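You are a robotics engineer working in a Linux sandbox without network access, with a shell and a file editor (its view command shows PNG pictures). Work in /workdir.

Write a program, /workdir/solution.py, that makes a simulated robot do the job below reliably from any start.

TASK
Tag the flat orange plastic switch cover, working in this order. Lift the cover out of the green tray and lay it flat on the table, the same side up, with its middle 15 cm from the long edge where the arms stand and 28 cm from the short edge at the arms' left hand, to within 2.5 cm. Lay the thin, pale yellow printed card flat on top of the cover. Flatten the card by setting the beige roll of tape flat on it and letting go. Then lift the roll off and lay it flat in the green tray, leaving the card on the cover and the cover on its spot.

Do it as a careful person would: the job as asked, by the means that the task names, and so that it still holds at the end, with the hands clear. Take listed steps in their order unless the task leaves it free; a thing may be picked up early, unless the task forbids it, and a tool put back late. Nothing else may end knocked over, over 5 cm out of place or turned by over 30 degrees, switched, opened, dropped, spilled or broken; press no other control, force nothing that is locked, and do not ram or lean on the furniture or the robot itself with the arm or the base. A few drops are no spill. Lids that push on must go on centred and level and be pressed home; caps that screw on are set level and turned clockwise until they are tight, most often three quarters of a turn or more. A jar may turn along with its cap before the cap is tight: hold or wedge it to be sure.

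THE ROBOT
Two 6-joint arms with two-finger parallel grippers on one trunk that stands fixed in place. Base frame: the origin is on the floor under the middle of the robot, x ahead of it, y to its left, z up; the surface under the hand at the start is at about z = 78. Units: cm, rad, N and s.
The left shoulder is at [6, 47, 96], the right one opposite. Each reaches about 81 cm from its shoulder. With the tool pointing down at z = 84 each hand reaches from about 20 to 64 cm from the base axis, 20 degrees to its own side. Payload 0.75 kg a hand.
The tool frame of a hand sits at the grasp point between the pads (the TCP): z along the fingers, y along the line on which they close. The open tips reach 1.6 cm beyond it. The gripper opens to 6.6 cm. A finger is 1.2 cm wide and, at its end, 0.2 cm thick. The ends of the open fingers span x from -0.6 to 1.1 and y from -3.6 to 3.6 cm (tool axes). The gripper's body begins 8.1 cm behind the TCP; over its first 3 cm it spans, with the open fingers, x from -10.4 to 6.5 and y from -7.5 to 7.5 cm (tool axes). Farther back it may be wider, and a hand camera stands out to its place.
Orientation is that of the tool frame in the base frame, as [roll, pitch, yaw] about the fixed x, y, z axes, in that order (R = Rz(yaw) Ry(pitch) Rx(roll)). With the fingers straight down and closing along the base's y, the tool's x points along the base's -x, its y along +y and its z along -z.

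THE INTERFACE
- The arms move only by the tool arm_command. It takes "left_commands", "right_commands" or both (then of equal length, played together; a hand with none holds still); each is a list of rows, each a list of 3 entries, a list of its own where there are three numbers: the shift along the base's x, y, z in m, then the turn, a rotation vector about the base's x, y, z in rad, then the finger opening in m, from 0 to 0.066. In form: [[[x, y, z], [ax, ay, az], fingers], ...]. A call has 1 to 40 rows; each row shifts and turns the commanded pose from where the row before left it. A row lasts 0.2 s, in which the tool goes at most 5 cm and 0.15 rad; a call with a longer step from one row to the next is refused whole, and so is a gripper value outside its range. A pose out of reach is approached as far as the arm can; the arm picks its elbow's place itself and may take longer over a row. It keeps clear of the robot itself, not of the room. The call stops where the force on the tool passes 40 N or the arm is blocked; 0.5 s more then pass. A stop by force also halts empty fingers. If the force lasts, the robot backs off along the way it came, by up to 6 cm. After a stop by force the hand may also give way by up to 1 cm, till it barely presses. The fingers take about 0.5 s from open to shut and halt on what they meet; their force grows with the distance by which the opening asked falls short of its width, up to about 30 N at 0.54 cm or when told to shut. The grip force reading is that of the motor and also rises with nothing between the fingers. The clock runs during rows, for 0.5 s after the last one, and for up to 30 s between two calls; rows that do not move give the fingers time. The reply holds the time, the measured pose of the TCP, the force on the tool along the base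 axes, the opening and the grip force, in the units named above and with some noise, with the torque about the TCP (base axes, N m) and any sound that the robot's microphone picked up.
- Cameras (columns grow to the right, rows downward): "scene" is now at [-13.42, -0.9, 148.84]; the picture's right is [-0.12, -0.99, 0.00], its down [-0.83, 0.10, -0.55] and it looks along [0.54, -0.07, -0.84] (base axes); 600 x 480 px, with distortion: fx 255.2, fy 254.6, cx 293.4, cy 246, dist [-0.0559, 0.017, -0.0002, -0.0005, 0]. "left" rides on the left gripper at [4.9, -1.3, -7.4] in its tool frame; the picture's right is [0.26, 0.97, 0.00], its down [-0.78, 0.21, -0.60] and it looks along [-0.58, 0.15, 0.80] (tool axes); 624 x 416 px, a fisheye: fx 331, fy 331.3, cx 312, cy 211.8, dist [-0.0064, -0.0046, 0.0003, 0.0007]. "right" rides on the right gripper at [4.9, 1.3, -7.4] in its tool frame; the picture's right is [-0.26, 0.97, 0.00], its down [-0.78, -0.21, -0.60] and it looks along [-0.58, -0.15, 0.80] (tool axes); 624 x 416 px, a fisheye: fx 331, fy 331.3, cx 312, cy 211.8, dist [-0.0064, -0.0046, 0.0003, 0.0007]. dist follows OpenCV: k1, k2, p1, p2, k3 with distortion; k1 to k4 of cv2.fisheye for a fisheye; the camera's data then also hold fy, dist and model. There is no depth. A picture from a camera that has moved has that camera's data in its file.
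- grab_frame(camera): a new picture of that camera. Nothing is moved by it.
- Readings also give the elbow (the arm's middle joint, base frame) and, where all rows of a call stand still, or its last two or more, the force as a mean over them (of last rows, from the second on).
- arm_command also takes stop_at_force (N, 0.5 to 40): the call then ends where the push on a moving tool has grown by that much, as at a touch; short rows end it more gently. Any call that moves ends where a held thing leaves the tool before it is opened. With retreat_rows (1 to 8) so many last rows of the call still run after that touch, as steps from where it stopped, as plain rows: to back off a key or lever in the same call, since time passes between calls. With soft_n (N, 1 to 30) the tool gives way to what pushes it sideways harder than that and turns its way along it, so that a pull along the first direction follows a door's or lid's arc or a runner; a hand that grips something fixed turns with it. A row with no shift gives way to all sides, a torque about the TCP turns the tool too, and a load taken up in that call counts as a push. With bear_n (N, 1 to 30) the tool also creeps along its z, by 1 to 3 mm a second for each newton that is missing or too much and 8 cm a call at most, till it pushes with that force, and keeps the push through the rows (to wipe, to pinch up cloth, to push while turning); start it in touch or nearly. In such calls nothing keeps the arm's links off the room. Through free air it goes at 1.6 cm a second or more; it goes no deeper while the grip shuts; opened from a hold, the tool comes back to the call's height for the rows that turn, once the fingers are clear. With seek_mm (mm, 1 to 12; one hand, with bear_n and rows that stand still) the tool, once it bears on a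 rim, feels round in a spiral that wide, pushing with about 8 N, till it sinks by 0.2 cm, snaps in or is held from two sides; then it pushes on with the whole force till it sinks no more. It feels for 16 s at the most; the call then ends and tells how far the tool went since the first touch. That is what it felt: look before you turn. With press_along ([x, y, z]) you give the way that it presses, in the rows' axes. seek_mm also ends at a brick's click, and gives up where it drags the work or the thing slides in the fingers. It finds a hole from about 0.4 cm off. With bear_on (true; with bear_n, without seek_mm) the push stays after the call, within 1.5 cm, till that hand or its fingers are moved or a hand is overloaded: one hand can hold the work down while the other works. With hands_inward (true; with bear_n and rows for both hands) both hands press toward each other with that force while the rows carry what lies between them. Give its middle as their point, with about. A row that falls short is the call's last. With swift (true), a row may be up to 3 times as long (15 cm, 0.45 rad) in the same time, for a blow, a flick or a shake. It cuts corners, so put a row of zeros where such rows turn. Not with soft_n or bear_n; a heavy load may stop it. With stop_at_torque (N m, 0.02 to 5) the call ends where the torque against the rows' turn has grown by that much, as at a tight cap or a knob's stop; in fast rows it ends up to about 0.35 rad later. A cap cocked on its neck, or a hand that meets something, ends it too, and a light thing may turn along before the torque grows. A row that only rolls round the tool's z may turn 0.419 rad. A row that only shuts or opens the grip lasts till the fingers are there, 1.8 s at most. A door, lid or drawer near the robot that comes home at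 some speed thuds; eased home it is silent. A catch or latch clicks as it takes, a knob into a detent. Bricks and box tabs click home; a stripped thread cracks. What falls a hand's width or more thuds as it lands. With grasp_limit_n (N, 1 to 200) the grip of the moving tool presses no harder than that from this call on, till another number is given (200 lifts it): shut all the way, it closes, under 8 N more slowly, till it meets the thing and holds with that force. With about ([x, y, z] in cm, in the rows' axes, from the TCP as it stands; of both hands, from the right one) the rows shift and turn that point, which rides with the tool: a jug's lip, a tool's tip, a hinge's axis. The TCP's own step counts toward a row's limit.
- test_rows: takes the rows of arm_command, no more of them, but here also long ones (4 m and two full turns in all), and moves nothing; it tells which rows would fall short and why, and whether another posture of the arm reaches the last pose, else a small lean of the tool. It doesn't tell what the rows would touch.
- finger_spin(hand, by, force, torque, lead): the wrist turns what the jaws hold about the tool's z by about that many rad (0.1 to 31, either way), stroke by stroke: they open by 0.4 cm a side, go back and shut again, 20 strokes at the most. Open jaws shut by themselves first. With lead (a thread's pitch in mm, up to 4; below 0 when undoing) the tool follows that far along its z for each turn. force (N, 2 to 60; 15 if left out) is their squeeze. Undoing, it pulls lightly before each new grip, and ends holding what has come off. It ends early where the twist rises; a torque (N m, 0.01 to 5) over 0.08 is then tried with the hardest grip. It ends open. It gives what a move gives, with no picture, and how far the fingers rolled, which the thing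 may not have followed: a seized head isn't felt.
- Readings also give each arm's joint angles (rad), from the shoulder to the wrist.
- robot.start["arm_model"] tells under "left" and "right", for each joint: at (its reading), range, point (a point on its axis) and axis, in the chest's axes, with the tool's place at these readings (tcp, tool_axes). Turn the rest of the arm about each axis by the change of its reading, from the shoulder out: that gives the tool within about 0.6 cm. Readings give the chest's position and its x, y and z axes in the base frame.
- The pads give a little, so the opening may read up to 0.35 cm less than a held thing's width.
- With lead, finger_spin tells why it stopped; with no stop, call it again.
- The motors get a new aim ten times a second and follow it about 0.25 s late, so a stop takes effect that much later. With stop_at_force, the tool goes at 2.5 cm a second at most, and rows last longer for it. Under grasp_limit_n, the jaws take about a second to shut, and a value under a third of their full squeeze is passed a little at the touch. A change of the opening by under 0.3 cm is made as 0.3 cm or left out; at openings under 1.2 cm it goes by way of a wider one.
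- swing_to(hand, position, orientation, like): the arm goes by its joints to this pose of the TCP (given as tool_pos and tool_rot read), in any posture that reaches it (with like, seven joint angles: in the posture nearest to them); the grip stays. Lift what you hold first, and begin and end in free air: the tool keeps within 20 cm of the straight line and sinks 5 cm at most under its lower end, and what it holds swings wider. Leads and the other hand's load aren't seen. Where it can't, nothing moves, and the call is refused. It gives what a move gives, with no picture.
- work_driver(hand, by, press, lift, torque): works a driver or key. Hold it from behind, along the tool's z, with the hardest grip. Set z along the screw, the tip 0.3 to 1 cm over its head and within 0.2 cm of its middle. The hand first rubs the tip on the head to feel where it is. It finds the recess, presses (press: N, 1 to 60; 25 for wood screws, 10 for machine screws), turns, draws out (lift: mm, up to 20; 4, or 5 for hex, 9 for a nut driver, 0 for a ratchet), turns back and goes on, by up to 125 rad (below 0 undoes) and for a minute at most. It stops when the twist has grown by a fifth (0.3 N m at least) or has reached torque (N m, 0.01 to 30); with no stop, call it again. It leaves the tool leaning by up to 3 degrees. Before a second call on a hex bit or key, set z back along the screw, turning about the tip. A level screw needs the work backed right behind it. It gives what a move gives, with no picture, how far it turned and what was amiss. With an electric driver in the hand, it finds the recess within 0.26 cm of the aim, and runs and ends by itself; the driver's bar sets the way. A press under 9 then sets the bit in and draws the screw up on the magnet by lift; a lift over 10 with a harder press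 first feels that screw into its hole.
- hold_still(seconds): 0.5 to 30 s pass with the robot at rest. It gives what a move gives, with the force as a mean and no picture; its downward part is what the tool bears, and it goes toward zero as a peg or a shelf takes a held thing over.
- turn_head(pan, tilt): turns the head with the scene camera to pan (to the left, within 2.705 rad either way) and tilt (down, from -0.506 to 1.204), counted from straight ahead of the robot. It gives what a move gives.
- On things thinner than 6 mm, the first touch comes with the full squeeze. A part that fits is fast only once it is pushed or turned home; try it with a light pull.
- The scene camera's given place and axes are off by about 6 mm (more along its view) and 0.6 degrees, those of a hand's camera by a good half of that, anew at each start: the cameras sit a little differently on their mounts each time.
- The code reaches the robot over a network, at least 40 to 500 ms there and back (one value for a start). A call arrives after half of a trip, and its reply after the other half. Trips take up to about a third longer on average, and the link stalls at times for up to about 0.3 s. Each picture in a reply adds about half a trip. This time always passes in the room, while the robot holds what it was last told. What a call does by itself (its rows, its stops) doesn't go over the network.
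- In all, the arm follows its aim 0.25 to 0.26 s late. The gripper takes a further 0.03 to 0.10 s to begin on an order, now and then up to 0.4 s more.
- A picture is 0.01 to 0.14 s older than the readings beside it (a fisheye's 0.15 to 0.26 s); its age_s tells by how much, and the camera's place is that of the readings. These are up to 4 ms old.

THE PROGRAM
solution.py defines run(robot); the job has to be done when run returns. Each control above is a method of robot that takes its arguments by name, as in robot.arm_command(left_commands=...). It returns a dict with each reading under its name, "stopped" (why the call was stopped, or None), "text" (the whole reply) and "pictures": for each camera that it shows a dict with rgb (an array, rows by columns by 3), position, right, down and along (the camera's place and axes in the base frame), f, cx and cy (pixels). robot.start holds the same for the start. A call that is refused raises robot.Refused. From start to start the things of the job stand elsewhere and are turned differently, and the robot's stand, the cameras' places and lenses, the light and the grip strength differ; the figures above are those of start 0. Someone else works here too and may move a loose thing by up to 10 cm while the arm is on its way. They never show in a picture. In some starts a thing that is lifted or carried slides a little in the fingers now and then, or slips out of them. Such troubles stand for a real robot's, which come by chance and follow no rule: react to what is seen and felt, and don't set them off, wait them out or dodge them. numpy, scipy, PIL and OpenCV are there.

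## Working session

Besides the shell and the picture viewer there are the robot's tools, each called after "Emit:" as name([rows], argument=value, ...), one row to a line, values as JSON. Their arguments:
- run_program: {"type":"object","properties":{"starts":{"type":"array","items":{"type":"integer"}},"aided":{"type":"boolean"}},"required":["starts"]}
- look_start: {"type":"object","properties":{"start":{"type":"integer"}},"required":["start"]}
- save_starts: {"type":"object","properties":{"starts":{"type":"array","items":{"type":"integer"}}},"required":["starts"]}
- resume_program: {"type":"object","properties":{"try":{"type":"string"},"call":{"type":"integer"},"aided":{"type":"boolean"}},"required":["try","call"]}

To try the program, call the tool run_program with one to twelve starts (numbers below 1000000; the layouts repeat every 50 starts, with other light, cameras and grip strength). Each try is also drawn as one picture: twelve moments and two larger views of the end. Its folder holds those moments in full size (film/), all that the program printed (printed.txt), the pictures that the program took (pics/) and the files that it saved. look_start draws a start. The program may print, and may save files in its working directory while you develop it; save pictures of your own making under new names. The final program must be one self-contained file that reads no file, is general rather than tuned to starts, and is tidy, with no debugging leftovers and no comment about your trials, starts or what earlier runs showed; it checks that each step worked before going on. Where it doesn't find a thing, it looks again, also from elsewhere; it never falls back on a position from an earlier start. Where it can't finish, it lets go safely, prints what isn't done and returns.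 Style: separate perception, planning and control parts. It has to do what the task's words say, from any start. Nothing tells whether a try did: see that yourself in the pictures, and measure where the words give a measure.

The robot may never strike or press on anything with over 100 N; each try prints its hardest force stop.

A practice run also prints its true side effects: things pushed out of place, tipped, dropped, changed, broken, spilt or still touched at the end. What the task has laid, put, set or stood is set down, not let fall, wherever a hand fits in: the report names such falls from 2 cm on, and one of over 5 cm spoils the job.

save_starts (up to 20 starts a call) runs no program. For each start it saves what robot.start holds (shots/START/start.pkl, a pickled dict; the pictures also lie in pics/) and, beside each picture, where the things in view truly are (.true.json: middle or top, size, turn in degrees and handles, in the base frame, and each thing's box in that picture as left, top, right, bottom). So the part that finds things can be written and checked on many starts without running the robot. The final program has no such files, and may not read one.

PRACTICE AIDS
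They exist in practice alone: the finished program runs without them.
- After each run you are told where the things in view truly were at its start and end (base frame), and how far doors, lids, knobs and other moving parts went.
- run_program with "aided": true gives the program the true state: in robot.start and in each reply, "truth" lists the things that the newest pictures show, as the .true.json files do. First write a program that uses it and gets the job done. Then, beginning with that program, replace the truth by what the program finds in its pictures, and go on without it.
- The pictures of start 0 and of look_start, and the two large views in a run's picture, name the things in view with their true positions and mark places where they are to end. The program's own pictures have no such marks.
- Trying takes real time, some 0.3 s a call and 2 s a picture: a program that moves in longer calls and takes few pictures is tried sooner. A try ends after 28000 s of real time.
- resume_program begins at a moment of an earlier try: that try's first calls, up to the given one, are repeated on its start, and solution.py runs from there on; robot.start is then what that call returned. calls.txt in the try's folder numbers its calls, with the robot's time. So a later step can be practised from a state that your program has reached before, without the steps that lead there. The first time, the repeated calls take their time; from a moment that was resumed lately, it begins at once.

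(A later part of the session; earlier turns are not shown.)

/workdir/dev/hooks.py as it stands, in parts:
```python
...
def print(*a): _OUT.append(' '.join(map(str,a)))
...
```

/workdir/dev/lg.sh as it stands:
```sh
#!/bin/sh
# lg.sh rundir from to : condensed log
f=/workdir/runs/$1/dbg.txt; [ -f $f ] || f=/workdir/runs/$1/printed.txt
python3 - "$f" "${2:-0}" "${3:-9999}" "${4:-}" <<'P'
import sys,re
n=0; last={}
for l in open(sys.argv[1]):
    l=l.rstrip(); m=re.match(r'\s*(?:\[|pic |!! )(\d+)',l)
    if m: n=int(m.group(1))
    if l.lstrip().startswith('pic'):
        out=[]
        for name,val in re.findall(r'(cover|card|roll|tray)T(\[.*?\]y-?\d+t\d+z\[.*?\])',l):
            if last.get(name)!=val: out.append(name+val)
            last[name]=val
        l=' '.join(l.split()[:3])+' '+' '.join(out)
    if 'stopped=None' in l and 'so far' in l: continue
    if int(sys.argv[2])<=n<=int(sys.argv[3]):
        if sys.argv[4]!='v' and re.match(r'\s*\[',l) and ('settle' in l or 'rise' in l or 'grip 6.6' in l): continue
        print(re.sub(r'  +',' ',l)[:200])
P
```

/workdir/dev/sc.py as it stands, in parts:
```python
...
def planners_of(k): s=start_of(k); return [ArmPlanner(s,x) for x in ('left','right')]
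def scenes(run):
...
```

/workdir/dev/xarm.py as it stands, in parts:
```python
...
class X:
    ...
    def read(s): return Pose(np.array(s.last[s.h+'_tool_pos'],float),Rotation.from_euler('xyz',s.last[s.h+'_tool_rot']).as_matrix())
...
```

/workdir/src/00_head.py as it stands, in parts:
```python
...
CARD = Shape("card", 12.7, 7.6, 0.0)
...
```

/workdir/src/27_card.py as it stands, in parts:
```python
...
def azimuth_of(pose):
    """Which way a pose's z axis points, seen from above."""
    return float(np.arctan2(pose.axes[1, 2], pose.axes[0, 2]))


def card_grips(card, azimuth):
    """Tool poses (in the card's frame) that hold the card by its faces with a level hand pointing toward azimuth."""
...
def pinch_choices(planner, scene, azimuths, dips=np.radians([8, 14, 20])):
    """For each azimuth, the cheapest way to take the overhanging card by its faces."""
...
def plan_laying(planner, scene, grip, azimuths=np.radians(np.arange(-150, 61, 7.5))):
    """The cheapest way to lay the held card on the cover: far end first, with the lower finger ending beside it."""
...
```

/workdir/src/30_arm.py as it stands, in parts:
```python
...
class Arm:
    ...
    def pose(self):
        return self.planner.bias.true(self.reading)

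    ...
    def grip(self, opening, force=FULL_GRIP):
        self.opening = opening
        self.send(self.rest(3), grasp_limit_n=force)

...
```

Emit:
run_program(starts=[106,107,108,109,110,111,112,113,114,115,116,117], aided=true)

```text
start 106: the program ran to its end; ended at 238 s after 139 calls; force stops 0; side effects: none; picture: runs/039_start106/film.png
truly, at the start (base frame, cm): blank switch cover middle [45.0, -27.6, 79.7], turned 0.0 degrees; moulder table top [50.0, -25.0, 78.0], turned 0.0 degrees; head route card middle [51.0, 16.7, 78.0], turned -86.0 degrees; tape roll middle [39.3, 10.5, 80.4], turned 174.0 degrees; moulder good tray top [45.0, -27.6, 78.8], turned 0.0 degrees; moulder good tray middle [45.0, -27.6, 81.0], turned 0.0 degrees
truly, at the end (base frame, cm): blank switch cover middle [45.2, -3.1, 78.9], turned 3.0 degrees; moulder table top [50.0, -25.0, 78.0], turned 0.0 degrees; head route card middle [44.9, -3.3, 79.8], turned -7.0 degrees; tape roll middle [45.0, -27.7, 81.2], turned 173.0 degrees; moulder good tray top [45.0, -27.6, 78.8], turned 0.0 degrees; measuring jug middle [48.0, -52.5, 85.2], turned 90.0 degrees; moulder good tray middle [45.0, -27.6, 81.0], turned 0.0 degrees
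Setback: the right hand doesn't see the cover where it was | Done.

start 107: the program ran to its end; ended at 241 s after 131 calls; force stops 0; side effects: none; picture: runs/039_start107/film.png
truly, at the start (base frame, cm): blank switch cover middle [45.0, -26.7, 79.7], turned 0.0 degrees; moulder table top [50.0, -25.0, 78.0], turned 0.0 degrees; head route card middle [63.6, 17.5, 78.0], turned -119.0 degrees; tape roll middle [45.9, 14.3, 80.4], turned 35.0 degrees; moulder good tray top [45.0, -26.7, 78.8], turned 0.0 degrees; moulder good tray middle [45.0, -26.7, 81.0], turned 0.0 degrees
truly, at the end (base frame, cm): blank switch cover middle [45.6, -2.5, 78.9], turned 88.0 degrees; moulder table top [50.0, -25.0, 78.0], turned 0.0 degrees; head route card middle [44.4, -3.9, 79.8], turned -103.0 degrees; tape roll middle [45.6, -26.8, 81.2], turned 44.0 degrees; moulder good tray top [45.0, -26.7, 78.8], turned 0.0 degrees; measuring jug middle [48.0, -51.7, 85.2], turned 90.0 degrees; moulder good tray middle [45.0, -26.7, 81.0], turned 0.0 degrees
Done.

start 108: the program ran to its end; ended at 237 s after 133 calls; force stops 0; side effects: none; picture: runs/039_start108/film.png
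truly, at the start (base frame, cm): blank switch cover middle [50.0, -30.3, 79.7], turned 0.0 degrees; moulder table top [55.0, -20.0, 78.0], turned 0.0 degrees; head route card middle [68.7, 17.5, 78.0], turned 111.0 degrees; tape roll middle [46.2, 15.0, 80.4], turned 166.0 degrees; moulder good tray top [50.0, -30.3, 78.8], turned 0.0 degrees; moulder good tray middle [50.0, -30.3, 81.0], turned 0.0 degrees
truly, at the end (base frame, cm): blank switch cover middle [49.2, 2.1, 78.9], turned 44.0 degrees; moulder table top [55.0, -20.0, 78.0], turned 0.0 degrees; head route card middle [50.5, 2.9, 79.8], turned -176.0 degrees; tape roll middle [49.9, -30.3, 81.2], turned -147.0 degrees; moulder good tray top [50.0, -30.3, 78.8], turned 0.0 degrees; measuring jug middle [53.0, -55.3, 85.2], turned 90.0 degrees; moulder good tray middle [50.0, -30.3, 81.0], turned 0.0 degrees
Done.

start 109: the program ran to its end; ended at 284 s after 163 calls; force stops 0; side effects: none; picture: runs/039_start109/film.png
truly, at the start (base frame, cm): blank switch cover middle [49.9, -30.0, 79.7], turned 0.0 degrees; moulder table top [50.0, -25.0, 78.0], turned 0.0 degrees; head route card middle [56.6, 14.1, 78.0], turned -147.0 degrees; tape roll middle [37.8, 10.4, 80.4], turned 118.0 degrees; moulder good tray top [49.9, -30.0, 78.8], turned 0.0 degrees; moulder good tray middle [49.9, -30.0, 81.0], turned 0.0 degrees
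truly, at the end (base frame, cm): blank switch cover middle [44.3, -2.0, 78.9], turned -108.0 degrees; moulder table top [50.0, -25.0, 78.0], turned 0.0 degrees; head route card middle [44.6, -3.4, 79.8], turned -91.0 degrees; tape roll middle [49.8, -30.3, 81.2], turned 125.0 degrees; moulder good tray top [49.9, -30.0, 78.8], turned 0.0 degrees; measuring jug middle [52.9, -55.0, 85.2], turned 90.0 degrees; moulder good tray middle [49.9, -30.0, 81.0], turned 0.0 degrees
Setback: the right hand doesn't see the cover where it was | Done.

start 110: the program ran to its end; ended at 266 s after 132 calls; force stops 0; side effects: none; picture: runs/039_start110/film.png
truly, at the start (base frame, cm): blank switch cover middle [50.0, -29.4, 79.7], turned 0.0 degrees; moulder table top [55.0, -20.0, 78.0], turned 0.0 degrees; head route card middle [67.9, 21.6, 78.0], turned -121.0 degrees; tape roll middle [45.1, 19.6, 80.4], turned 26.0 degrees; moulder good tray top [50.0, -29.4, 78.8], turned 0.0 degrees; moulder good tray middle [50.0, -29.4, 81.0], turned 0.0 degrees
truly, at the end (base frame, cm): blank switch cover middle [50.4, 1.9, 78.9], turned 59.0 degrees; moulder table top [55.0, -20.0, 78.0], turned 0.0 degrees; head route card middle [51.2, 2.4, 79.8], turned -86.0 degrees; tape roll middle [49.9, -29.6, 81.2], turned 37.0 degrees; moulder good tray top [50.0, -29.4, 78.8], turned 0.0 degrees; measuring jug middle [53.0, -54.4, 85.2], turned 90.0 degrees; moulder good tray middle [50.0, -29.4, 81.0], turned 0.0 degrees
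Done.

start 111: the program ran to its end; ended at 243 s after 136 calls; force stops 0; side effects: none; picture: runs/039_start111/film.png
truly, at the start (base frame, cm): blank switch cover middle [50.5, -30.0, 79.7], turned 0.0 degrees; moulder table top [50.0, -25.0, 78.0], turned 0.0 degrees; head route card middle [64.6, 16.2, 78.0], turned -74.0 degrees; tape roll middle [42.1, 8.6, 80.4], turned -22.0 degrees; moulder good tray top [50.5, -30.0, 78.8], turned 0.0 degrees; moulder good tray middle [50.5, -30.0, 81.0], turned 0.0 degrees; measuring jug middle [53.5, -55.0, 85.2], turned 90.0 degrees
truly, at the end (base frame, cm): blank switch cover middle [45.9, -2.3, 78.9], turned 44.0 degrees; moulder table top [50.0, -25.0, 78.0], turned 0.0 degrees; head route card middle [46.4, -2.7, 79.8], turned 2.0 degrees; tape roll middle [50.4, -30.4, 81.2], turned -15.0 degrees; moulder good tray top [50.5, -30.0, 78.8], turned 0.0 degrees; measuring jug middle [53.5, -55.0, 85.2], turned 90.0 degrees; moulder good tray middle [50.5, -30.0, 81.0], turned 0.0 degrees
Done.

start 112: the program ran to its end; ended at 290 s after 137 calls; force stops 0; side effects: none; picture: runs/039_start112/film.png
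truly, at the start (base frame, cm): blank switch cover middle [53.5, -30.0, 79.7], turned 0.0 degrees; moulder table top [50.0, -25.0, 78.0], turned 0.0 degrees; head route card middle [64.1, 17.6, 78.0], turned 45.0 degrees; tape roll middle [43.5, 9.9, 80.4], turned -110.0 degrees; moulder good tray top [53.5, -30.0, 78.8], turned 0.0 degrees; moulder good tray middle [53.5, -30.0, 81.0], turned 0.0 degrees; measuring jug middle [56.5, -55.0, 85.2], turned 90.0 degrees
truly, at the end (base frame, cm): blank switch cover middle [44.4, -2.7, 78.9], turned 31.0 degrees; moulder table top [50.0, -25.0, 78.0], turned 0.0 degrees; head route card middle [43.8, -2.5, 79.8], turned 92.0 degrees; tape roll middle [54.1, -29.9, 81.2], turned -96.0 degrees; moulder good tray top [53.5, -30.0, 78.8], turned 0.0 degrees; measuring jug middle [56.5, -55.0, 85.2], turned 90.0 degrees; moulder good tray middle [53.5, -30.0, 81.0], turned 0.0 degrees
Done.

start 113: the program ran to its end; ended at 466 s after 249 calls; force stops 1, the hardest at 40 N; side effects: none; picture: runs/039_start113/film.png
truly, at the start (base frame, cm): blank switch cover middle [54.3, -35.0, 79.7], turned 0.0 degrees; moulder table top [55.0, -30.0, 78.0], turned 0.0 degrees; head route card middle [61.9, 9.6, 78.0], turned -171.0 degrees; tape roll middle [44.6, 3.4, 80.4], turned -179.0 degrees; moulder good tray top [54.3, -35.0, 78.8], turned 0.0 degrees; moulder good tray middle [54.3, -35.0, 81.0], turned 0.0 degrees
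truly, at the end (base frame, cm): blank switch cover middle [50.8, -8.0, 78.9], turned 62.0 degrees; moulder table top [55.0, -30.0, 78.0], turned 0.0 degrees; head route card middle [51.3, -8.7, 79.8], turned -164.0 degrees; tape roll middle [54.8, -34.8, 81.2], turned -177.0 degrees; moulder good tray top [54.3, -35.0, 78.8], turned 0.0 degrees; measuring jug middle [57.3, -60.0, 85.2], turned 90.0 degrees; moulder good tray middle [54.3, -35.0, 81.0], turned 0.0 degrees
Setback: the left arm was stopped: stopped in row 4 (left hand): the f | Setback: the right arm was stopped: stopped in row 6 (right hand): the | Setback: the right arm was stopped: stopped in row 6 (right hand): the | Done.

start 114: the program ran to its end; ended at 283 s after 131 calls; force stops 0; side effects: none; picture: runs/039_start114/film.png
truly, at the start (base frame, cm): blank switch cover middle [53.3, -35.0, 79.7], turned 0.0 degrees; moulder table top [50.0, -30.0, 78.0], turned 0.0 degrees; head route card middle [62.0, 12.6, 78.0], turned 131.0 degrees; tape roll middle [41.2, 9.6, 80.4], turned 143.0 degrees; moulder good tray top [53.3, -35.0, 78.8], turned 0.0 degrees; moulder good tray middle [53.3, -35.0, 81.0], turned 0.0 degrees; measuring jug middle [56.3, -60.0, 85.2], turned 90.0 degrees
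truly, at the end (base frame, cm): blank switch cover middle [44.5, -7.7, 78.9], turned 2.0 degrees; moulder table top [50.0, -30.0, 78.0], turned 0.0 degrees; head route card middle [43.9, -7.6, 79.8], turned -175.0 degrees; tape roll middle [53.6, -35.1, 81.2], turned 111.0 degrees; moulder good tray top [53.3, -35.0, 78.8], turned 0.0 degrees; measuring jug middle [56.3, -60.0, 85.2], turned 90.0 degrees; moulder good tray middle [53.3, -35.0, 81.0], turned 0.0 degrees
Done.

start 115: the program ran to its end; ended at 257 s after 135 calls; force stops 0; side effects: none; picture: runs/039_start115/film.png
truly, at the start (base frame, cm): blank switch cover middle [49.8, -35.0, 79.7], turned 0.0 degrees; moulder table top [50.0, -30.0, 78.0], turned 0.0 degrees; head route card middle [54.9, 10.9, 78.0], turned 104.0 degrees; tape roll middle [40.4, 5.9, 80.4], turned 180.0 degrees; moulder good tray top [49.8, -35.0, 78.8], turned 0.0 degrees; moulder good tray middle [49.8, -35.0, 81.0], turned 0.0 degrees; measuring jug middle [52.8, -60.0, 85.2], turned 90.0 degrees
truly, at the end (base frame, cm): blank switch cover middle [45.2, -7.2, 78.9], turned -15.0 degrees; moulder table top [50.0, -30.0, 78.0], turned 0.0 degrees; head route card middle [44.4, -7.3, 79.8], turned 175.0 degrees; tape roll middle [49.2, -35.5, 81.2], turned 176.0 degrees; moulder good tray top [49.8, -35.0, 78.8], turned 0.0 degrees; measuring jug middle [52.8, -60.0, 85.2], turned 90.0 degrees; moulder good tray middle [49.8, -35.0, 81.0], turned 0.0 degrees
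Done.

start 116: the program ran to its end; ended at 310 s after 167 calls; force stops 0; side effects: none; picture: runs/039_start116/film.png
truly, at the start (base frame, cm): blank switch cover middle [55.6, -30.0, 79.7], turned 0.0 degrees; moulder table top [55.0, -25.0, 78.0], turned 0.0 degrees; head route card middle [67.6, 20.1, 78.0], turned 25.0 degrees; tape roll middle [41.9, 12.0, 80.4], turned -178.0 degrees; moulder good tray top [55.6, -30.0, 78.8], turned 0.0 degrees; measuring jug middle [58.6, -55.0, 85.2], turned 90.0 degrees
truly, at the end (base frame, cm): blank switch cover middle [50.3, -3.7, 78.9], turned 62.0 degrees; moulder table top [55.0, -25.0, 78.0], turned 0.0 degrees; head route card middle [50.4, -4.1, 79.8], turned 86.0 degrees; tape roll middle [56.3, -30.0, 81.2], turned -137.0 degrees; moulder good tray top [55.6, -30.0, 78.8], turned 0.0 degrees; measuring jug middle [58.6, -55.0, 85.2], turned 90.0 degrees; moulder good tray middle [55.6, -30.0, 81.0], turned 0.0 degrees
Setback: the right hand doesn't see the cover where it was | Done.

start 117: the program ran to its end; ended at 349 s after 175 calls; force stops 0; side effects: none; picture: runs/039_start117/film.png
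truly, at the start (base frame, cm): blank switch cover middle [53.7, -25.0, 79.7], turned 0.0 degrees; moulder table top [55.0, -20.0, 78.0], turned 0.0 degrees; head route card middle [60.7, 20.5, 78.0], turned 104.0 degrees; tape roll middle [45.3, 12.8, 80.4], turned -85.0 degrees; moulder good tray top [53.7, -25.0, 78.8], turned 0.0 degrees; moulder good tray middle [53.7, -25.0, 81.0], turned 0.0 degrees
truly, at the end (base frame, cm): blank switch cover middle [49.8, 2.5, 78.9], turned 44.0 degrees; moulder table top [55.0, -20.0, 78.0], turned 0.0 degrees; head route card middle [50.3, 2.4, 79.8], turned -174.0 degrees; tape roll middle [56.9, -25.2, 81.2], turned -142.0 degrees; moulder good tray top [53.7, -25.0, 78.8], turned 0.0 degrees; measuring jug middle [56.7, -50.0, 85.2], turned 90.0 degrees; moulder good tray middle [53.7, -25.0, 81.0], turned 0.0 degrees
Setback: the left hand doesn't see the roll where it was | Done.
```

```bash
cd /workdir; python3 dev/chk.py '039*'; grep -n -B1 -A1 '!!' runs/039_start113/dbg.txt | cut -c1-330; python3 - <<'E'
import re
t=open('/workdir/runs/039_start113/calls.txt').read().split('\n'); print(len(t))
E
```

```text
039_start106 C!CKKRT. roll-card[0.1 0.1 2.4] t0 card-cover[-0.3 -0.2  0.9] t0 az0 dip22-32 r13.0
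039_start107 CKKRT. roll-card[ 0.6 -0.1  2.4] t0 card-cover[-1.1 -0.9  0.9] t0 az-7 dip27-38 r9.5
039_start108 CKKRT. roll-card[-0.6 -0.7  2.4] t0 card-cover[1.3 0.8 0.9] t0 az15 dip22-38 r12.2
039_start109 C!CCKKRT. roll-card[-0.4 -0.4  2.4] t0 card-cover[ 0.4 -1.3  0.9] t0 az7 dip27-38 r7.5
039_start110 CKKRT. roll-card[-0.2 -0.7  2.4] t0 card-cover[0.8 0.5 0.9] t0 az-7 dip27-38 r8.3
039_start111 CKKRT. roll-card[0.  0.1 2.4] t0 card-cover[ 0.5 -0.4  0.9] t0 az7 dip22-38 r12.4
039_start112 CKKRT. roll-card[ 0.1 -0.6  2.4] t0 card-cover[-0.6  0.2  0.9] t0 az0 dip27-38 r8.2
039_start113 CKKK!KKKR!R!RT. roll-card[0.4 0.7 2.4] t0 card-cover[ 0.5 -0.7  0.9] t0 az-15 dip22-32 r11.7
039_start114 CKKRT. roll-card[ 0.2 -0.1  2.4] t0 card-cover[-0.5 -0.2  0.9] t0 az-7 dip22-32 r13.4
039_start115 CKKRT. roll-card[0.4 0.4 2.4] t0 card-cover[-0.6  0.   0.9] t0 az-0 dip22-32 r12.7
039_start116 C!CCKKRT. roll-card[ 1.4 -0.2  2.4] t0 card-cover[ 0.2 -0.3  0.9] t0 az0 dip27-38 r7.6
039_start117 C!CCKKRT. roll-card[-0.2 -0.4  2.4] t0 card-cover[0.5 0.2 0.9] t0 az7 dip22-32 r12.7
106-  [85 t160] l at[52.57 -3.53 86.87] w0.00 settle err[ 0.41 -0.73  3.6 ][-2.3 -2.5 -0.3]
107:   !! 86 arm_command stopped=stopped in row 4 (left hand): the force on the tool passed its limit at 40 N (the readings are from after the stop); the commanded pose is now the measured one [('stopped in row 4 (left hand)', 'the force on the tool passed its limit at 40 N (the readings are from after the stop); the commanded p
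108-Setback: the left arm was stopped: stopped in row 4 (left hand): the force on the tool passed its limit at 40 N (the readings are from after the stop); the commanded pose is now the measured one
--
204-  [166 t313] r at[41.77  3.64 81.04] w2.02 grip 0.0 29.9
205:   !! 167 arm_command stopped=stopped in row 6 (right hand): the held thing left the tool; the commanded pose is now the measured one [('stopped in row 6 (right hand)', 'the held thing left the tool; the commanded pose is now the measured one')]
206-Setback: the right arm was stopped: stopped in row 6 (right hand): the held thing left the tool; the commanded pose is now the measured one
--
224-  [181 t340] r at[47.45 -1.22 81.03] w2.00 grip 0.0 29.8
225:   !! 182 arm_command stopped=stopped in row 6 (right hand): the held thing left the tool; the commanded pose is now the measured one [('stopped in row 6 (right hand)', 'the held thing left the tool; the commanded pose is now the measured one')]
226-Setback: the right arm was stopped: stopped in row 6 (right hand): the held thing left the tool; the commanded pose is now the measured one
250
```

```bash
cd /workdir && dev/lg.sh 039_start113 36 135 v | grep -v PINCH | cut -c1-190
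```

```text
 [36 t64] l at[60.24 8.91 83.41] w0.00 slide err[ 0.02 0.17 -0.45][ 0.6 -0.1 -0.2]
 [37 t65] l at[60.05 8.68 80.69] w0.00 slide err[-0.17 -0.06 -0.17][-0.2 0.1 0. ]
 [39 t70] l at[60.23 8.52 79.28] w0.00 touch_down F [1.63, -0.73, 8.01]
pic 40 left card[62.1, 9.4, 78.0]y-171t0z[78.0, 78.0]
 overlap 0.95
 [44 t80] l at[67.76 17.39 79.35] w0.00 rub [7.57 8.96 0. ]
pic 45 left card[69.7, 18.2, 78.0]y-172t0z[78.0, 78.0]
 overlap 0.0
 overlap 0.9
 [46 t82] l at[67.05 17.52 83.95] w0.00 rise err[-0.71 0.13 -1.4 ][1. 1.8 0.2]
pic 49 scene card[69.2, 18.4, 78.0]y-172t0z[78.0, 78.0]
SURVEY corner [33.83 20.9 78. ]y-1 tray[ 19.72 -54.3 0. ]y-0 cover[ 15.9 -27.73 0. ]y63 card[33.65 -1.74 0. ]y9 roll[ 9.68 -16.72 0. ]y4
STEP move_card
DRAG 11.4 (array([0.01, 0.44, 0. ]), np.float64(32.0))
DRAG 11.4 (array([0.01, 0.44, 0. ]), np.float64(32.0))
 [50 t98] l at[ 39.93 48.47 115.11] w6.60 grip 6.6 0.0
 [51 t102] l at[63.18 23.26 85.32] w6.60 swing_to err[-0.51 0.19 -1.16][-0.4 2.5 -0.2] q [ 0.38 0.73 1.25 0.08 0.65 -1.68]
pic 52 left 
 locate card exp [67.45 18.57 78. ]y8 -> [69.44 18.92 78. ]y8 lean[ 1.4 -1.3 0.1] rise-0.22 vis1.00 m0.97 odd0.6
pic 53 scene 
 inspect card rel [ 0.06 -0.04 -0. ][ 0. 0. -0.6] vis0.64 m1.00 odd0.0
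 [54 t106] l at[67.55 17.43 83.33] w0.00 slide err[ 0.09 0.05 -0.53][ 0.3 -0.1 -0.3]
 [55 t107] l at[67.38 17.23 80.96] w0.00 slide err[-0.08 -0.15 0.1 ][ 0.3 -0.2 -0.3]
 [57 t112] l at[67.62 17.09 79.21] w0.00 touch_down F [7.24, -3.12, 8.32]
pic 58 left card[69.4, 18.3, 78.0]y-172t0z[78.0, 78.0]
 overlap 0.96
 [63 t118] l at[67.59 17.31 79.2 ] w0.00 rub [0.01 0.44 0. ]
pic 64 left card[69.4, 18.4, 78.0]y-172t0z[78.0, 78.0]
 overlap 0.95
 overlap 0.91
 [65 t120] l at[67.39 17.38 83.6 ] w0.00 rise err[-0.2 0.07 -1.6 ][0.6 1.5 0.1]
pic 68 scene card[69.2, 18.6, 78.0]y-172t0z[78.0, 78.0]
SURVEY corner [33.68 20.28 78. ]y-0 tray[ 19.04 -54. 0. ]y-1 cover[ 15.63 -27.35 0. ]y62 card[33.7 -1.46 0. ]y8 roll[ 9.59 -16.24 0. ]y3
STEP move_card
DRAG 14.3 (array([-3.7 , 0.16, 0. ]), np.float64(32.0))
 [69 t131] l at[ 39.8 48.36 115.17] w6.55 grip 6.6 0.0
 [72 t139] l at[54.54 26.16 86.27] w6.55 swing_to err[-1.86 0.03 1.29][0.8 0.9 3.5] q [ 0.14 0.61 1.99 -1.01 -0.96 2.05]
pic 73 left 
 locate card exp [67.37 18.75 78. ]y8 -> [70.15 20. 78. ]y8 lean[ 0.4 2.2 -3.3] rise-0.17 vis0.97 m0.99 odd0.5
pic 74 scene 
 inspect card rel [ 0.01 0.01 -0. ][0. 0. 0.] vis1.00 m1.00 odd0.1
 [75 t142] l at[60.68 25.93 79.73] w6.55 settle err[-0.3 -0.18 -0.25][-0.3 0.5 0. ]
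pic 76 left 
 locate card exp [70.15 20. 78. ]y8 -> [70.1 20.09 78. ]y8 lean[ 0.1 2. -3.4] rise-0.29 vis0.97 m0.97 odd0.3
 [77 t145] l at[68.52 25.47 79.73] w6.55 settle err[ 0.05 0.13 -0.25][ 0.3 -0.4 0.1]
 [78 t146] l at[69.94 23.49 79.95] w6.55 settle err[ 0.13 0.26 -0.03][-0.1 0.4 0.1]
 [79 t147] l at[69.93 23.48 79.93] w1.40 take_card err[-0.01 -0.01 -0.18][0. 0.2 0. ]
 [80 t149] l at[70. 23.47 79.99] w0.00 grip 0.0 13.2
LAY az-60 dip22-32 r8.6 card[48.25 -5.37 79.8 ]y6 cover[49.25 -7.11 78. ]y62 costinf
 [81 t155] l at[45.43 -0.91 90.81] w0.00 carry_card err[ 0.34 -0.02 -0.07][ 0.5 -0.2 -0.4]
pic 82 scene card[44.4, -5.1, 88.4]y-171t33z[85.2, 91.7]
 inspect card rel None nofit
pic 83 left card[44.4, -5.2, 88.5]y-171t33z[85.2, 91.7]
 locate cover exp [49.25 -7.11 78. ]y62 -> [53.26 -8.08 78. ]y62 lean[-1. -2.5 -1.2] rise0.15 vis0.31 m0.95 odd0.6
LAY az-60 dip22-32 r8.6 card[52.26 -6.35 79.8 ]y6 cover[53.26 -8.08 78. ]y62 costinf
 [84 t158] l at[51.94 -3.19 86.49] w0.00 lay_card err[-0.22 -0.39 1.02][-0.9 -0.5 -0.3]
 [85 t160] l at[52.57 -3.53 86.87] w0.00 settle err[ 0.41 -0.73 3.6 ][-2.3 -2.5 -0.3]
 !! 86 arm_command stopped=stopped in row 4 (left hand): the force on the tool passed its limit at 40 N (the readings are from after the stop); the commanded pose is now the measured one [('
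Setback: the left arm was stopped: stopped in row 4 (left hand): the force on the tool passed its limit at 40 N (the readings are from after the stop); the commanded pose is now the measured
 [87 t167] l at[69.96 22.83 83.55] w0.00 carry_card err[ 0.02 -0.66 1.15][-1.6 -0.8 -0.1]
 [88 t169] l at[69.91 23.45 81.58] w0.00 settle err[-0.03 -0.04 0.18][-0.2 -0.1 -0. ]
 [89 t171] l at[69.93 23.52 80.43] w6.60 return_card err[-0.01 0.03 0.19][ 0.3 -0.4 -0.2]
 [90 t173] l at[67.44 26.66 80.9 ] w6.60 settle err[-0.19 -0.01 -0.42][-0.4 0.5 -0.2]
 [91 t175] l at[67.64 26.78 88.85] w6.60 rise err[ 0.2 0.12 -0.05][0.4 0.1 0.2]
pic 94 scene card[69.3, 18.5, 78.0]y-169t0z[78.0, 78.0] roll[46.0, 2.7, 80.4]y179t0z[78.0, 82.8]
SURVEY corner [33.83 20.9 78. ]y-1 tray[ 19.72 -54.35 0. ]y-0 cover[ 15.82 -27.71 0. ]y60 card[33.73 -1.63 0. ]y11 roll[ 11.07 -17.35 0. ]y5
STEP move_card
DRAG 14.2 (array([0.28, 0.33, 0. ]), np.float64(32.0))
DRAG 14.2 (array([0.28, 0.33, 0. ]), np.float64(32.0))
 [95 t185] l at[ 57.18 49.7 134.04] w6.60 grip 6.6 0.0
 [98 t193] l at[63.73 23.53 84.24] w6.60 swing_to err[-0.03 0.37 -2.24][0.9 1.2 0.5] q [ 0.38 0.75 1.24 0.03 0.61 -1.63]
pic 99 left 
 locate card exp [67.52 18.68 78. ]y10 -> [69.51 19.08 78. ]y10 lean[ 1.4 -1.4 -0. ] rise-0.18 vis0.98 m1.00 odd0.6
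pic 100 scene 
 inspect card rel [ 0.07 -0.04 -0. ][ 0. 0. -0.6] vis0.60 m0.99 odd0.0
 [101 t196] l at[67.48 17.46 83.37] w0.00 slide err[-0.05 -0.08 -0.48][0.1 0.2 0.2]
 [102 t198] l at[67.4 17.39 80.67] w0.00 slide err[-0.13 -0.15 -0.18][-0.1 0. -0.4]
 [104 t202] l at[67.56 17.36 79.27] w0.00 touch_down F [-6.36, 2.21, 8.01]
pic 105 left card[69.4, 18.4, 78.0]y-169t0z[78.0, 78.0]
 overlap 0.97
 [109 t206] l at[67.82 17.49 79.28] w0.00 rub [0.28 0.33 0. ]
pic 110 left card[69.7, 18.5, 78.0]y-170t0z[78.0, 78.0]
 overlap 0.95
 overlap 0.93
 [111 t209] l at[67.78 17.6 84.11] w0.00 rise err[-0.04 0.11 -1.17][0.6 1. 0.3]
pic 114 scene card[69.6, 18.7, 78.0]y-169t0z[78.0, 78.0]
SURVEY corner [33.69 20.76 78. ]y-1 tray[ 19.51 -54.34 0. ]y-1 cover[ 15.8 -27.65 0. ]y60 card[34.15 -1.56 0. ]y10 roll[ 11.12 -17.29 0. ]y-5
STEP move_card
DRAG 14.7 (array([-4.15, 0.3 , 0. ]), np.float64(32.0))
DRAG 14.7 (array([-4.15, 0.3 , 0. ]), np.float64(32.0))
 [115 t219] l at[ 39.51 48.29 115.45] w6.58 grip 6.6 0.0
 [116 t224] l at[63.85 23.67 85.04] w6.58 swing_to err[-0.18 0.37 -1.44][ 0.2 2.4 -0.6] q [ 0.37 0.75 1.22 0.07 0.66 -1.68]
pic 117 left 
 locate card exp [67.82 18.83 78. ]y10 -> [69.77 19.2 78. ]y10 lean[ 1.7 -1.3 -0.2] rise-0.10 vis1.00 m1.00 odd0.5
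pic 118 scene 
 inspect card rel [ 0.08 -0.03 -0. ][ 0. 0. -0.7] vis0.64 m1.00 odd0.0
 [119 t228] l at[67.67 17.57 83.36] w0.00 slide err[-0.13 -0.08 -0.5 ][0.3 0.4 0. ]
 [120 t229] l at[67.82 17.49 80.83] w0.00 slide err[ 0.02 -0.16 -0.03][-0.2 -0.3 -0.2]
 [122 t233] l at[67.99 17.43 79.34] w0.00 touch_down F [-9.49, 3.83, 8.01]
pic 123 left card[69.8, 18.5, 78.0]y-169t0z[78.0, 78.0]
 overlap 0.94
 [128 t241] l at[64.09 17.77 79.31] w0.00 rub [-4.15 0.3 0. ]
pic 129 left card[65.9, 18.7, 78.0]y-170t0z[78.0, 78.0]
 overlap 0.57
 overlap 0.9
 [130 t244] l at[63.91 17.94 83.66] w0.00 rise err[-0.18 0.17 -1.65][0.9 1.9 0.1]
pic 133 scene card[65.6, 19.0, 78.0]y-170t0z[78.0, 78.0]
SURVEY corner [33.82 20.3 78. ]y-0 tray[ 19.14 -53.92 0. ]y-1 cover[ 15.55 -27.26 0. ]y60 card[30.06 -0.88 0. ]y11 roll[ 10.9 -16.87 0. ]y3
STEP move_card
DRAG 14.8 (array([ 3.94, -0.45, 0. ]), np.float64(32.0))
 [134 t254] l at[ 40.01 48.36 115.42] w6.60 grip 6.6 0.1
```

```bash
cd /workdir && grep -n -E 'PINCH|SURVEY|DRAG|LAY' runs/039_start113/dbg.txt | cut -c1-170 | head -40; cat dev/sc.py; grep -n 'cheapest(' src/*.py | cut -c1-150; grep -n 'then is None\|== np.inf\|< np.inf' src/*.py | cut -c1-160
```

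```text
2:SURVEY corner [33.83 20.64 78.  ]y-1 tray[ 19.37 -54.18   0.  ]y-1 cover[ 18.97 -54.37   0.8 ]y-1 card[ 26.53 -10.34   0.  ]y9 roll[  9.56 -16.49   0.  ]y3
37:SURVEY corner [33.83 20.64 78.  ]y-1 tray[ 19.37 -54.19   0.  ]y-1 cover[ 15.72 -27.58   0.  ]y63 card[ 26.52 -10.34   0.  ]y9 roll[  9.58 -16.52   0.  ]y3
39:PINCH None
40:DRAG 13.2 (array([7.57, 8.96, 0.  ]), np.float64(32.0))
41:DRAG 13.2 (array([7.57, 8.96, 0.  ]), np.float64(32.0))
59:SURVEY corner [33.83 20.9  78.  ]y-1 tray[ 19.72 -54.3    0.  ]y-0 cover[ 15.9  -27.73   0.  ]y63 card[33.65 -1.74  0.  ]y9 roll[  9.68 -16.72   0.  ]y4
61:PINCH None
62:DRAG 11.4 (array([0.01, 0.44, 0.  ]), np.float64(32.0))
63:DRAG 11.4 (array([0.01, 0.44, 0.  ]), np.float64(32.0))
81:SURVEY corner [33.68 20.28 78.  ]y-0 tray[ 19.04 -54.     0.  ]y-1 cover[ 15.63 -27.35   0.  ]y62 card[33.7  -1.46  0.  ]y8 roll[  9.59 -16.24   0.  ]y3
83:PINCH az-58 dip14 grip[-0.15  3.88  0.  ] cost10.6
84:DRAG 14.3 (array([-3.7 ,  0.16,  0.  ]), np.float64(32.0))
98:LAY az-60 dip22-32 r8.6 card[48.25 -5.37 79.8 ]y6 cover[49.25 -7.11 78.  ]y62 costinf
104:LAY az-60 dip22-32 r8.6 card[52.26 -6.35 79.8 ]y6 cover[53.26 -8.08 78.  ]y62 costinf
115:SURVEY corner [33.83 20.9  78.  ]y-1 tray[ 19.72 -54.35   0.  ]y-0 cover[ 15.82 -27.71   0.  ]y60 card[33.73 -1.63  0.  ]y11 roll[ 11.07 -17.35   0.  ]y5
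117:PINCH None
118:DRAG 14.2 (array([0.28, 0.33, 0.  ]), np.float64(32.0))
119:DRAG 14.2 (array([0.28, 0.33, 0.  ]), np.float64(32.0))
137:SURVEY corner [33.69 20.76 78.  ]y-1 tray[ 19.51 -54.34   0.  ]y-1 cover[ 15.8  -27.65   0.  ]y60 card[34.15 -1.56  0.  ]y10 roll[ 11.12 -17.29   0.  ]y-5
139:PINCH None
140:DRAG 14.7 (array([-4.15,  0.3 ,  0.  ]), np.float64(32.0))
141:DRAG 14.7 (array([-4.15,  0.3 ,  0.  ]), np.float64(32.0))
159:SURVEY corner [33.82 20.3  78.  ]y-0 tray[ 19.14 -53.92   0.  ]y-1 cover[ 15.55 -27.26   0.  ]y60 card[30.06 -0.88  0.  ]y11 roll[ 10.9  -16.87   0.  ]y3
161:PINCH az-20 dip20 grip[-6.03  4.06  0.  ] cost12.5
162:DRAG 14.8 (array([ 3.94, -0.45,  0.  ]), np.float64(32.0))
176:LAY az-7 dip27-32 r12.2 card[49.19 -7.06 79.8 ]y23 cover[49.19 -7.06 78.  ]y59 cost5.8
182:LAY az-15 dip22-32 r11.7 card[51.52 -7.87 79.8 ]y16 cover[51.52 -7.87 78.  ]y59 cost7.6
190:SURVEY corner [33.68 20.64 78.  ]y-0 tray[ 19.39 -54.22   0.  ]y-1 cover[ 15.79 -27.89   0.  ]y64 card[ 16.25 -28.47   1.8 ]y15 roll[ 11.08 -17.19   0.  ]y4
210:SURVEY corner [33.83 20.64 78.  ]y-1 tray[ 19.38 -54.19   0.  ]y-1 cover[ 15.79 -27.65   0.  ]y61 card[ 16.17 -28.43   1.8 ]y16 roll[ 10.55 -16.61   0.  ]y3
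230:SURVEY corner [33.83 20.64 78.  ]y-1 tray[ 19.38 -54.2    0.  ]y-1 cover[ 15.87 -27.76   0.  ]y59 card[ 16.18 -28.43   1.8 ]y16 roll[ 10.77 -17.37   0.  ]y2
271:SURVEY corner [33.83 20.64 78.  ]y-1 tray[ 19.37 -54.22   0.  ]y-1 cover[ 15.74 -27.63   0.  ]y63 card[ 16.18 -28.43   1.8 ]y16 roll[ 16.4  -27.63   1.8 ]y-0
308:SURVEY corner [33.83 20.64 78.  ]y-1 tray[ 19.36 -54.19   0.  ]y-1 cover[ 15.81 -27.86   0.  ]y63 card[ 16.17 -28.39   1.8 ]y16 roll[ 19.65 -54.05   0.8 ]y0
exec(open('/workdir/dev/R.py').read().split("if __name__")[0])
def start_of(k): return pickle.load(open(f'/workdir/shots/{k%50}/start.pkl','rb'))
def planners_of(k): s=start_of(k); return [ArmPlanner(s,x) for x in ('left','right')]
def scenes(run):
    out=[];n=0
    for l in open(rdir(run)+'/dbg.txt'):
        m=re.match(r'\s*pic (\d+)',l)
        if m: n=int(m.group(1))
        if l.startswith('SURVEY'):
            P={a:Pose.flat(*map(float,b.split()),np.radians(float(c))) for a,b,c in re.findall(r'(\w+) ?\[(.*?)\]y(-?\d+)',l)}
            c=P.pop('corner'); out.append((n,Scene(c,{s:c@P[s.name] for s in (TRAY,COVER,CARD,ROLL)})))
    return out
def truth_scene(k):
    t=shot_truth(k); top=t['moulder table']['top']; sc=Scene(Pose.flat(top[0]-20,top[1]+50,TABLE_Z),{})
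    for name,s in (('moulder good tray',TRAY),('blank switch cover',COVER),('head route card',CARD),('tape roll',ROLL)):
        c=t[name]['centre']; sc.poses[s]=Pose.flat(c[0],c[1],TABLE_Z+(0.8 if s is COVER else 0),np.radians(t[name]['yaw']))
    return sc
src/25_plan.py:56:def cheapest(choices):
src/25_plan.py:224:    best = cheapest(plan_leg(planner, scene, shape, position, yaw) for planner in planners)
src/27_card.py:70:            yield cheapest(choices)
src/27_card.py:151:    return cheapest(choices)
src/27_card.py:212:            best = cheapest([best, judged(*start.then, share).plus(unfinished)])
src/27_card.py:273:    return cheapest(choices)
src/27_card.py:290:        return cheapest(plan_slide(planners, scene, CARD, point, shift).plus(0.0 if point is points[0] else 2.0)
src/27_card.py:308:                best = cheapest([best, stroke_to(via).plus(cost + pinch_cost(x))])
src/40_job.py:306:            choice = cheapest(pinch_choices(arm.planner, self.scene, [azimuth], [pinch.dip]))
src/25_plan.py:53:    return [choice for choice in choices if choice.cost < np.inf]
src/25_plan.py:217:        if planner.cost(tool, grip_opening(shape), around) < np.inf:
src/27_card.py:67:                if cost < np.inf and planner.room(backed_off(opened, 6.5, 5.0), WRIST_UP) > 0.0:
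src/27_card.py:259:    free = int(np.argmax(np.r_[costs, np.inf] == np.inf))
src/27_card.py:313:    return straight if straight.cost < np.inf else best_route(bent).plus(3.0)
src/27_card.py:326:        return plan_drag(planners, scene.with_pose(ROLL, Pose.flat(*position))).cost < np.inf
src/40_job.py:252:        if choice.cost == np.inf:
src/40_job.py:261:            if slide_cost(arm.planner, self.scene, shape, stroke) < np.inf:
src/40_job.py:307:            if choice.then is None or self.scene.poses[CARD].tilt > 0.01:
src/40_job.py:351:            if choice.then is None:
src/40_job.py:379:        if drag.cost == np.inf:     # the head may overrate a far card's distance, so the hand's look has to decide
```

```bash
cd /workdir && python3 dev/R.py 3 0.8 039_start113:68,83,94 && echo ok
```

```text
ok
```

View /tmp/m.png

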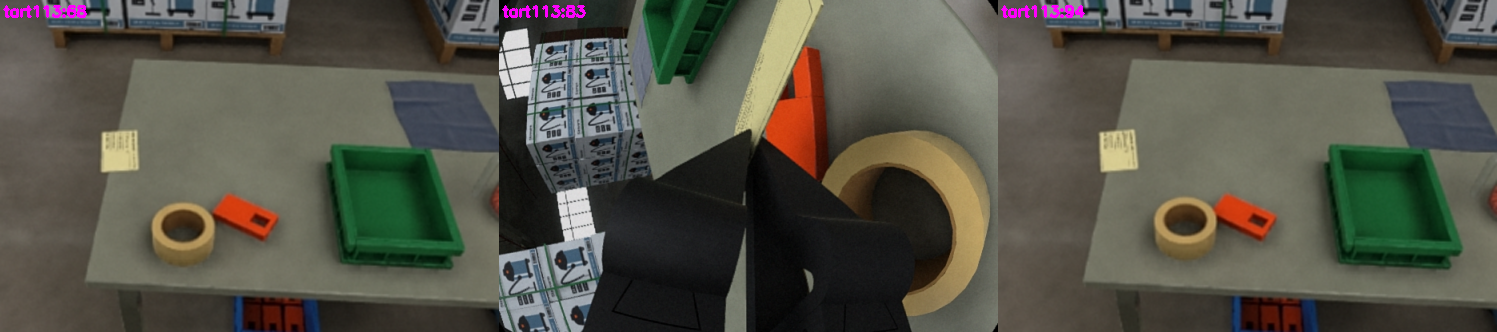

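```bash
cd /workdir && cat > dev/t25.py <<'E'
exec(open('/workdir/dev/sc.py').read())
S=dict(scenes('039_start113')); PL=planners_of(13)
for n in (49,68,133):
    sc=S[n]; print(n, sc.poses[CARD].position)
    for p in pinch_choices(PL[0],sc,np.radians(np.arange(-110,-19,7.5))):
        c=plan_laying(PL[0],sc,p.then.grip); l=c.then
        print(f" az{np.degrees(azimuth_of(p.then.opened)):.0f} dip{np.degrees(p.then.dip):.0f} grip{p.then.grip.position} c{p.cost:.1f} lay {c.cost:.1f}", l and f"az{np.degrees(l.azimuth):.0f} {np.degrees(l.tilt):.0f}-{np.degrees(l.dip):.0f}")
sc=S[68]
for g in card_grips(sc.poses[CARD],np.radians(-58)):
    c=plan_laying(PL[0],sc,g.pose); l=c.then
    print(g.pose.position,round(g.cost,1),round(c.cost,1),l and f"az{np.degrees(l.azimuth):.0f} {np.degrees(l.tilt):.0f}-{np.degrees(l.dip):.0f}")
E
python3 dev/t25.py
```

```text
49 [67.44 18.57 78.  ]
 az-65 dip20 grip[2.44 3.83 0.  ] c7.8 lay inf az-68 22-32
 az-58 dip14 grip[2.02 3.89 0.  ] c4.9 lay inf az-60 22-32
 az-50 dip14 grip[1.6  3.95 0.  ] c4.4 lay inf az-53 22-32
 az-42 dip8 grip[1.17 4.01 0.  ] c4.7 lay inf az-45 22-32
 az-35 dip20 grip[0.71 4.06 0.  ] c5.9 lay inf az-150 22-32
 az-28 dip20 grip[0.21 4.09 0.  ] c6.2 lay inf az-150 22-32
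68 [67.38 18.82 78.  ]
 az-72 dip20 grip[-0.18  3.77  0.  ] c6.0 lay inf az-142 22-32
 az-65 dip20 grip[0.35 3.82 0.  ] c4.5 lay inf az-68 22-32
 az-58 dip14 grip[-0.17  3.88  0.  ] c3.8 lay 6.9 az-7 22-32
 az-50 dip8 grip[0.43 3.93 0.  ] c3.7 lay inf az-53 22-32
 az-42 dip8 grip[1.17 4.01 0.  ] c4.0 lay inf az-45 22-32
 az-35 dip20 grip[0.71 4.06 0.  ] c5.4 lay inf az-150 22-32
 az-28 dip20 grip[-1.51  4.09  0.  ] c5.9 lay 7.5 az0 27-32
133 [63.88 19.42 78.  ]
 az-95 dip20 grip[-2.67  3.57 -0.  ] c8.2 lay inf az-112 22-32
 az-88 dip20 grip[-2.04  3.59 -0.  ] c4.7 lay inf az-90 22-32
 az-80 dip14 grip[-1.49  3.68 -0.  ] c3.4 lay inf az-75 22-32
 az-72 dip14 grip[0.03 3.73 0.  ] c2.7 lay inf None
 az-65 dip8 grip[-0.48  3.8   0.  ] c2.4 lay inf az-53 22-32
 az-58 dip8 grip[0.05 3.83 0.  ] c2.3 lay inf az-38 22-32
 az-50 dip8 grip[0.64 3.9  0.  ] c2.5 lay inf az-30 22-32
 az-42 dip8 grip[0.13 3.95 0.  ] c2.9 lay inf az-38 22-32
 az-35 dip8 grip[2.3  4.03 0.  ] c4.0 lay inf az-30 27-32
 az-27 dip20 grip[-1.17  4.07  0.  ] c5.4 lay 7.8 az0 22-32
 az-20 dip20 grip[-2.08  4.11  0.  ] c5.6 lay 7.8 az0 22-32
[4.25 3.86 0.  ] 1.4 inf az-135 22-32
[3.15 3.87 0.  ] 1.0 inf az-135 22-32
[2.05 3.87 0.  ] 0.6 inf az-60 22-32
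[0.96 3.87 0.  ] 0.4 inf az-60 22-32
[-0.14  3.88  0.  ] 0.3 6.9 az-7 22-32
[-1.24  3.88  0.  ] 0.2 5.9 az-7 22-32
[-2.33  3.89 -0.  ] 0.3 5.9 az-7 22-32
[-3.43  3.89 -0.  ] 0.4 5.7 az-15 27-38
[-4.51  3.85 -0.  ] 0.6 5.7 az-22 27-38
[-5.6   3.85 -0.  ] 1.9 5.6 az-22 27-38
```

```bash
cd /workdir && grep -h '^LAY' runs/0[23]*/dbg.txt | wc -l; grep '^LAY.*costinf' runs/0[23]*/dbg.txt | cut -c1-150; echo; grep -h '^LAY' runs/0[23]*/dbg.txt | sed 's/.*cost//' | sort -n | awk '{a[NR]=$1} END{print a[1],a[int(NR*.1)],a[int(NR/2)],a[int(NR*.9)],a[int(NR*.97)],a[NR]}'; grep 'STEP nudge inf\|STEP pull inf' runs/0[23]*/dbg.txt | cut -c1-150;  grep -c . /dev/null; grep -h '^LAY' runs/0[23]*/dbg.txt | sed 's/.*cost//' | sort -n | tail -12 | tr '\n' ' '
```

```text
154
runs/039_start113/dbg.txt:LAY az-60 dip22-32 r8.6 card[48.25 -5.37 79.8 ]y6 cover[49.25 -7.11 78.  ]y62 costinf
runs/039_start113/dbg.txt:LAY az-60 dip22-32 r8.6 card[52.26 -6.35 79.8 ]y6 cover[53.26 -8.08 78.  ]y62 costinf

inf 4.6 5.0 6.0 7.2 7.8
0
6.3 6.4 6.5 6.5 6.9 6.9 7.2 7.3 7.4 7.5 7.6 7.8 
```

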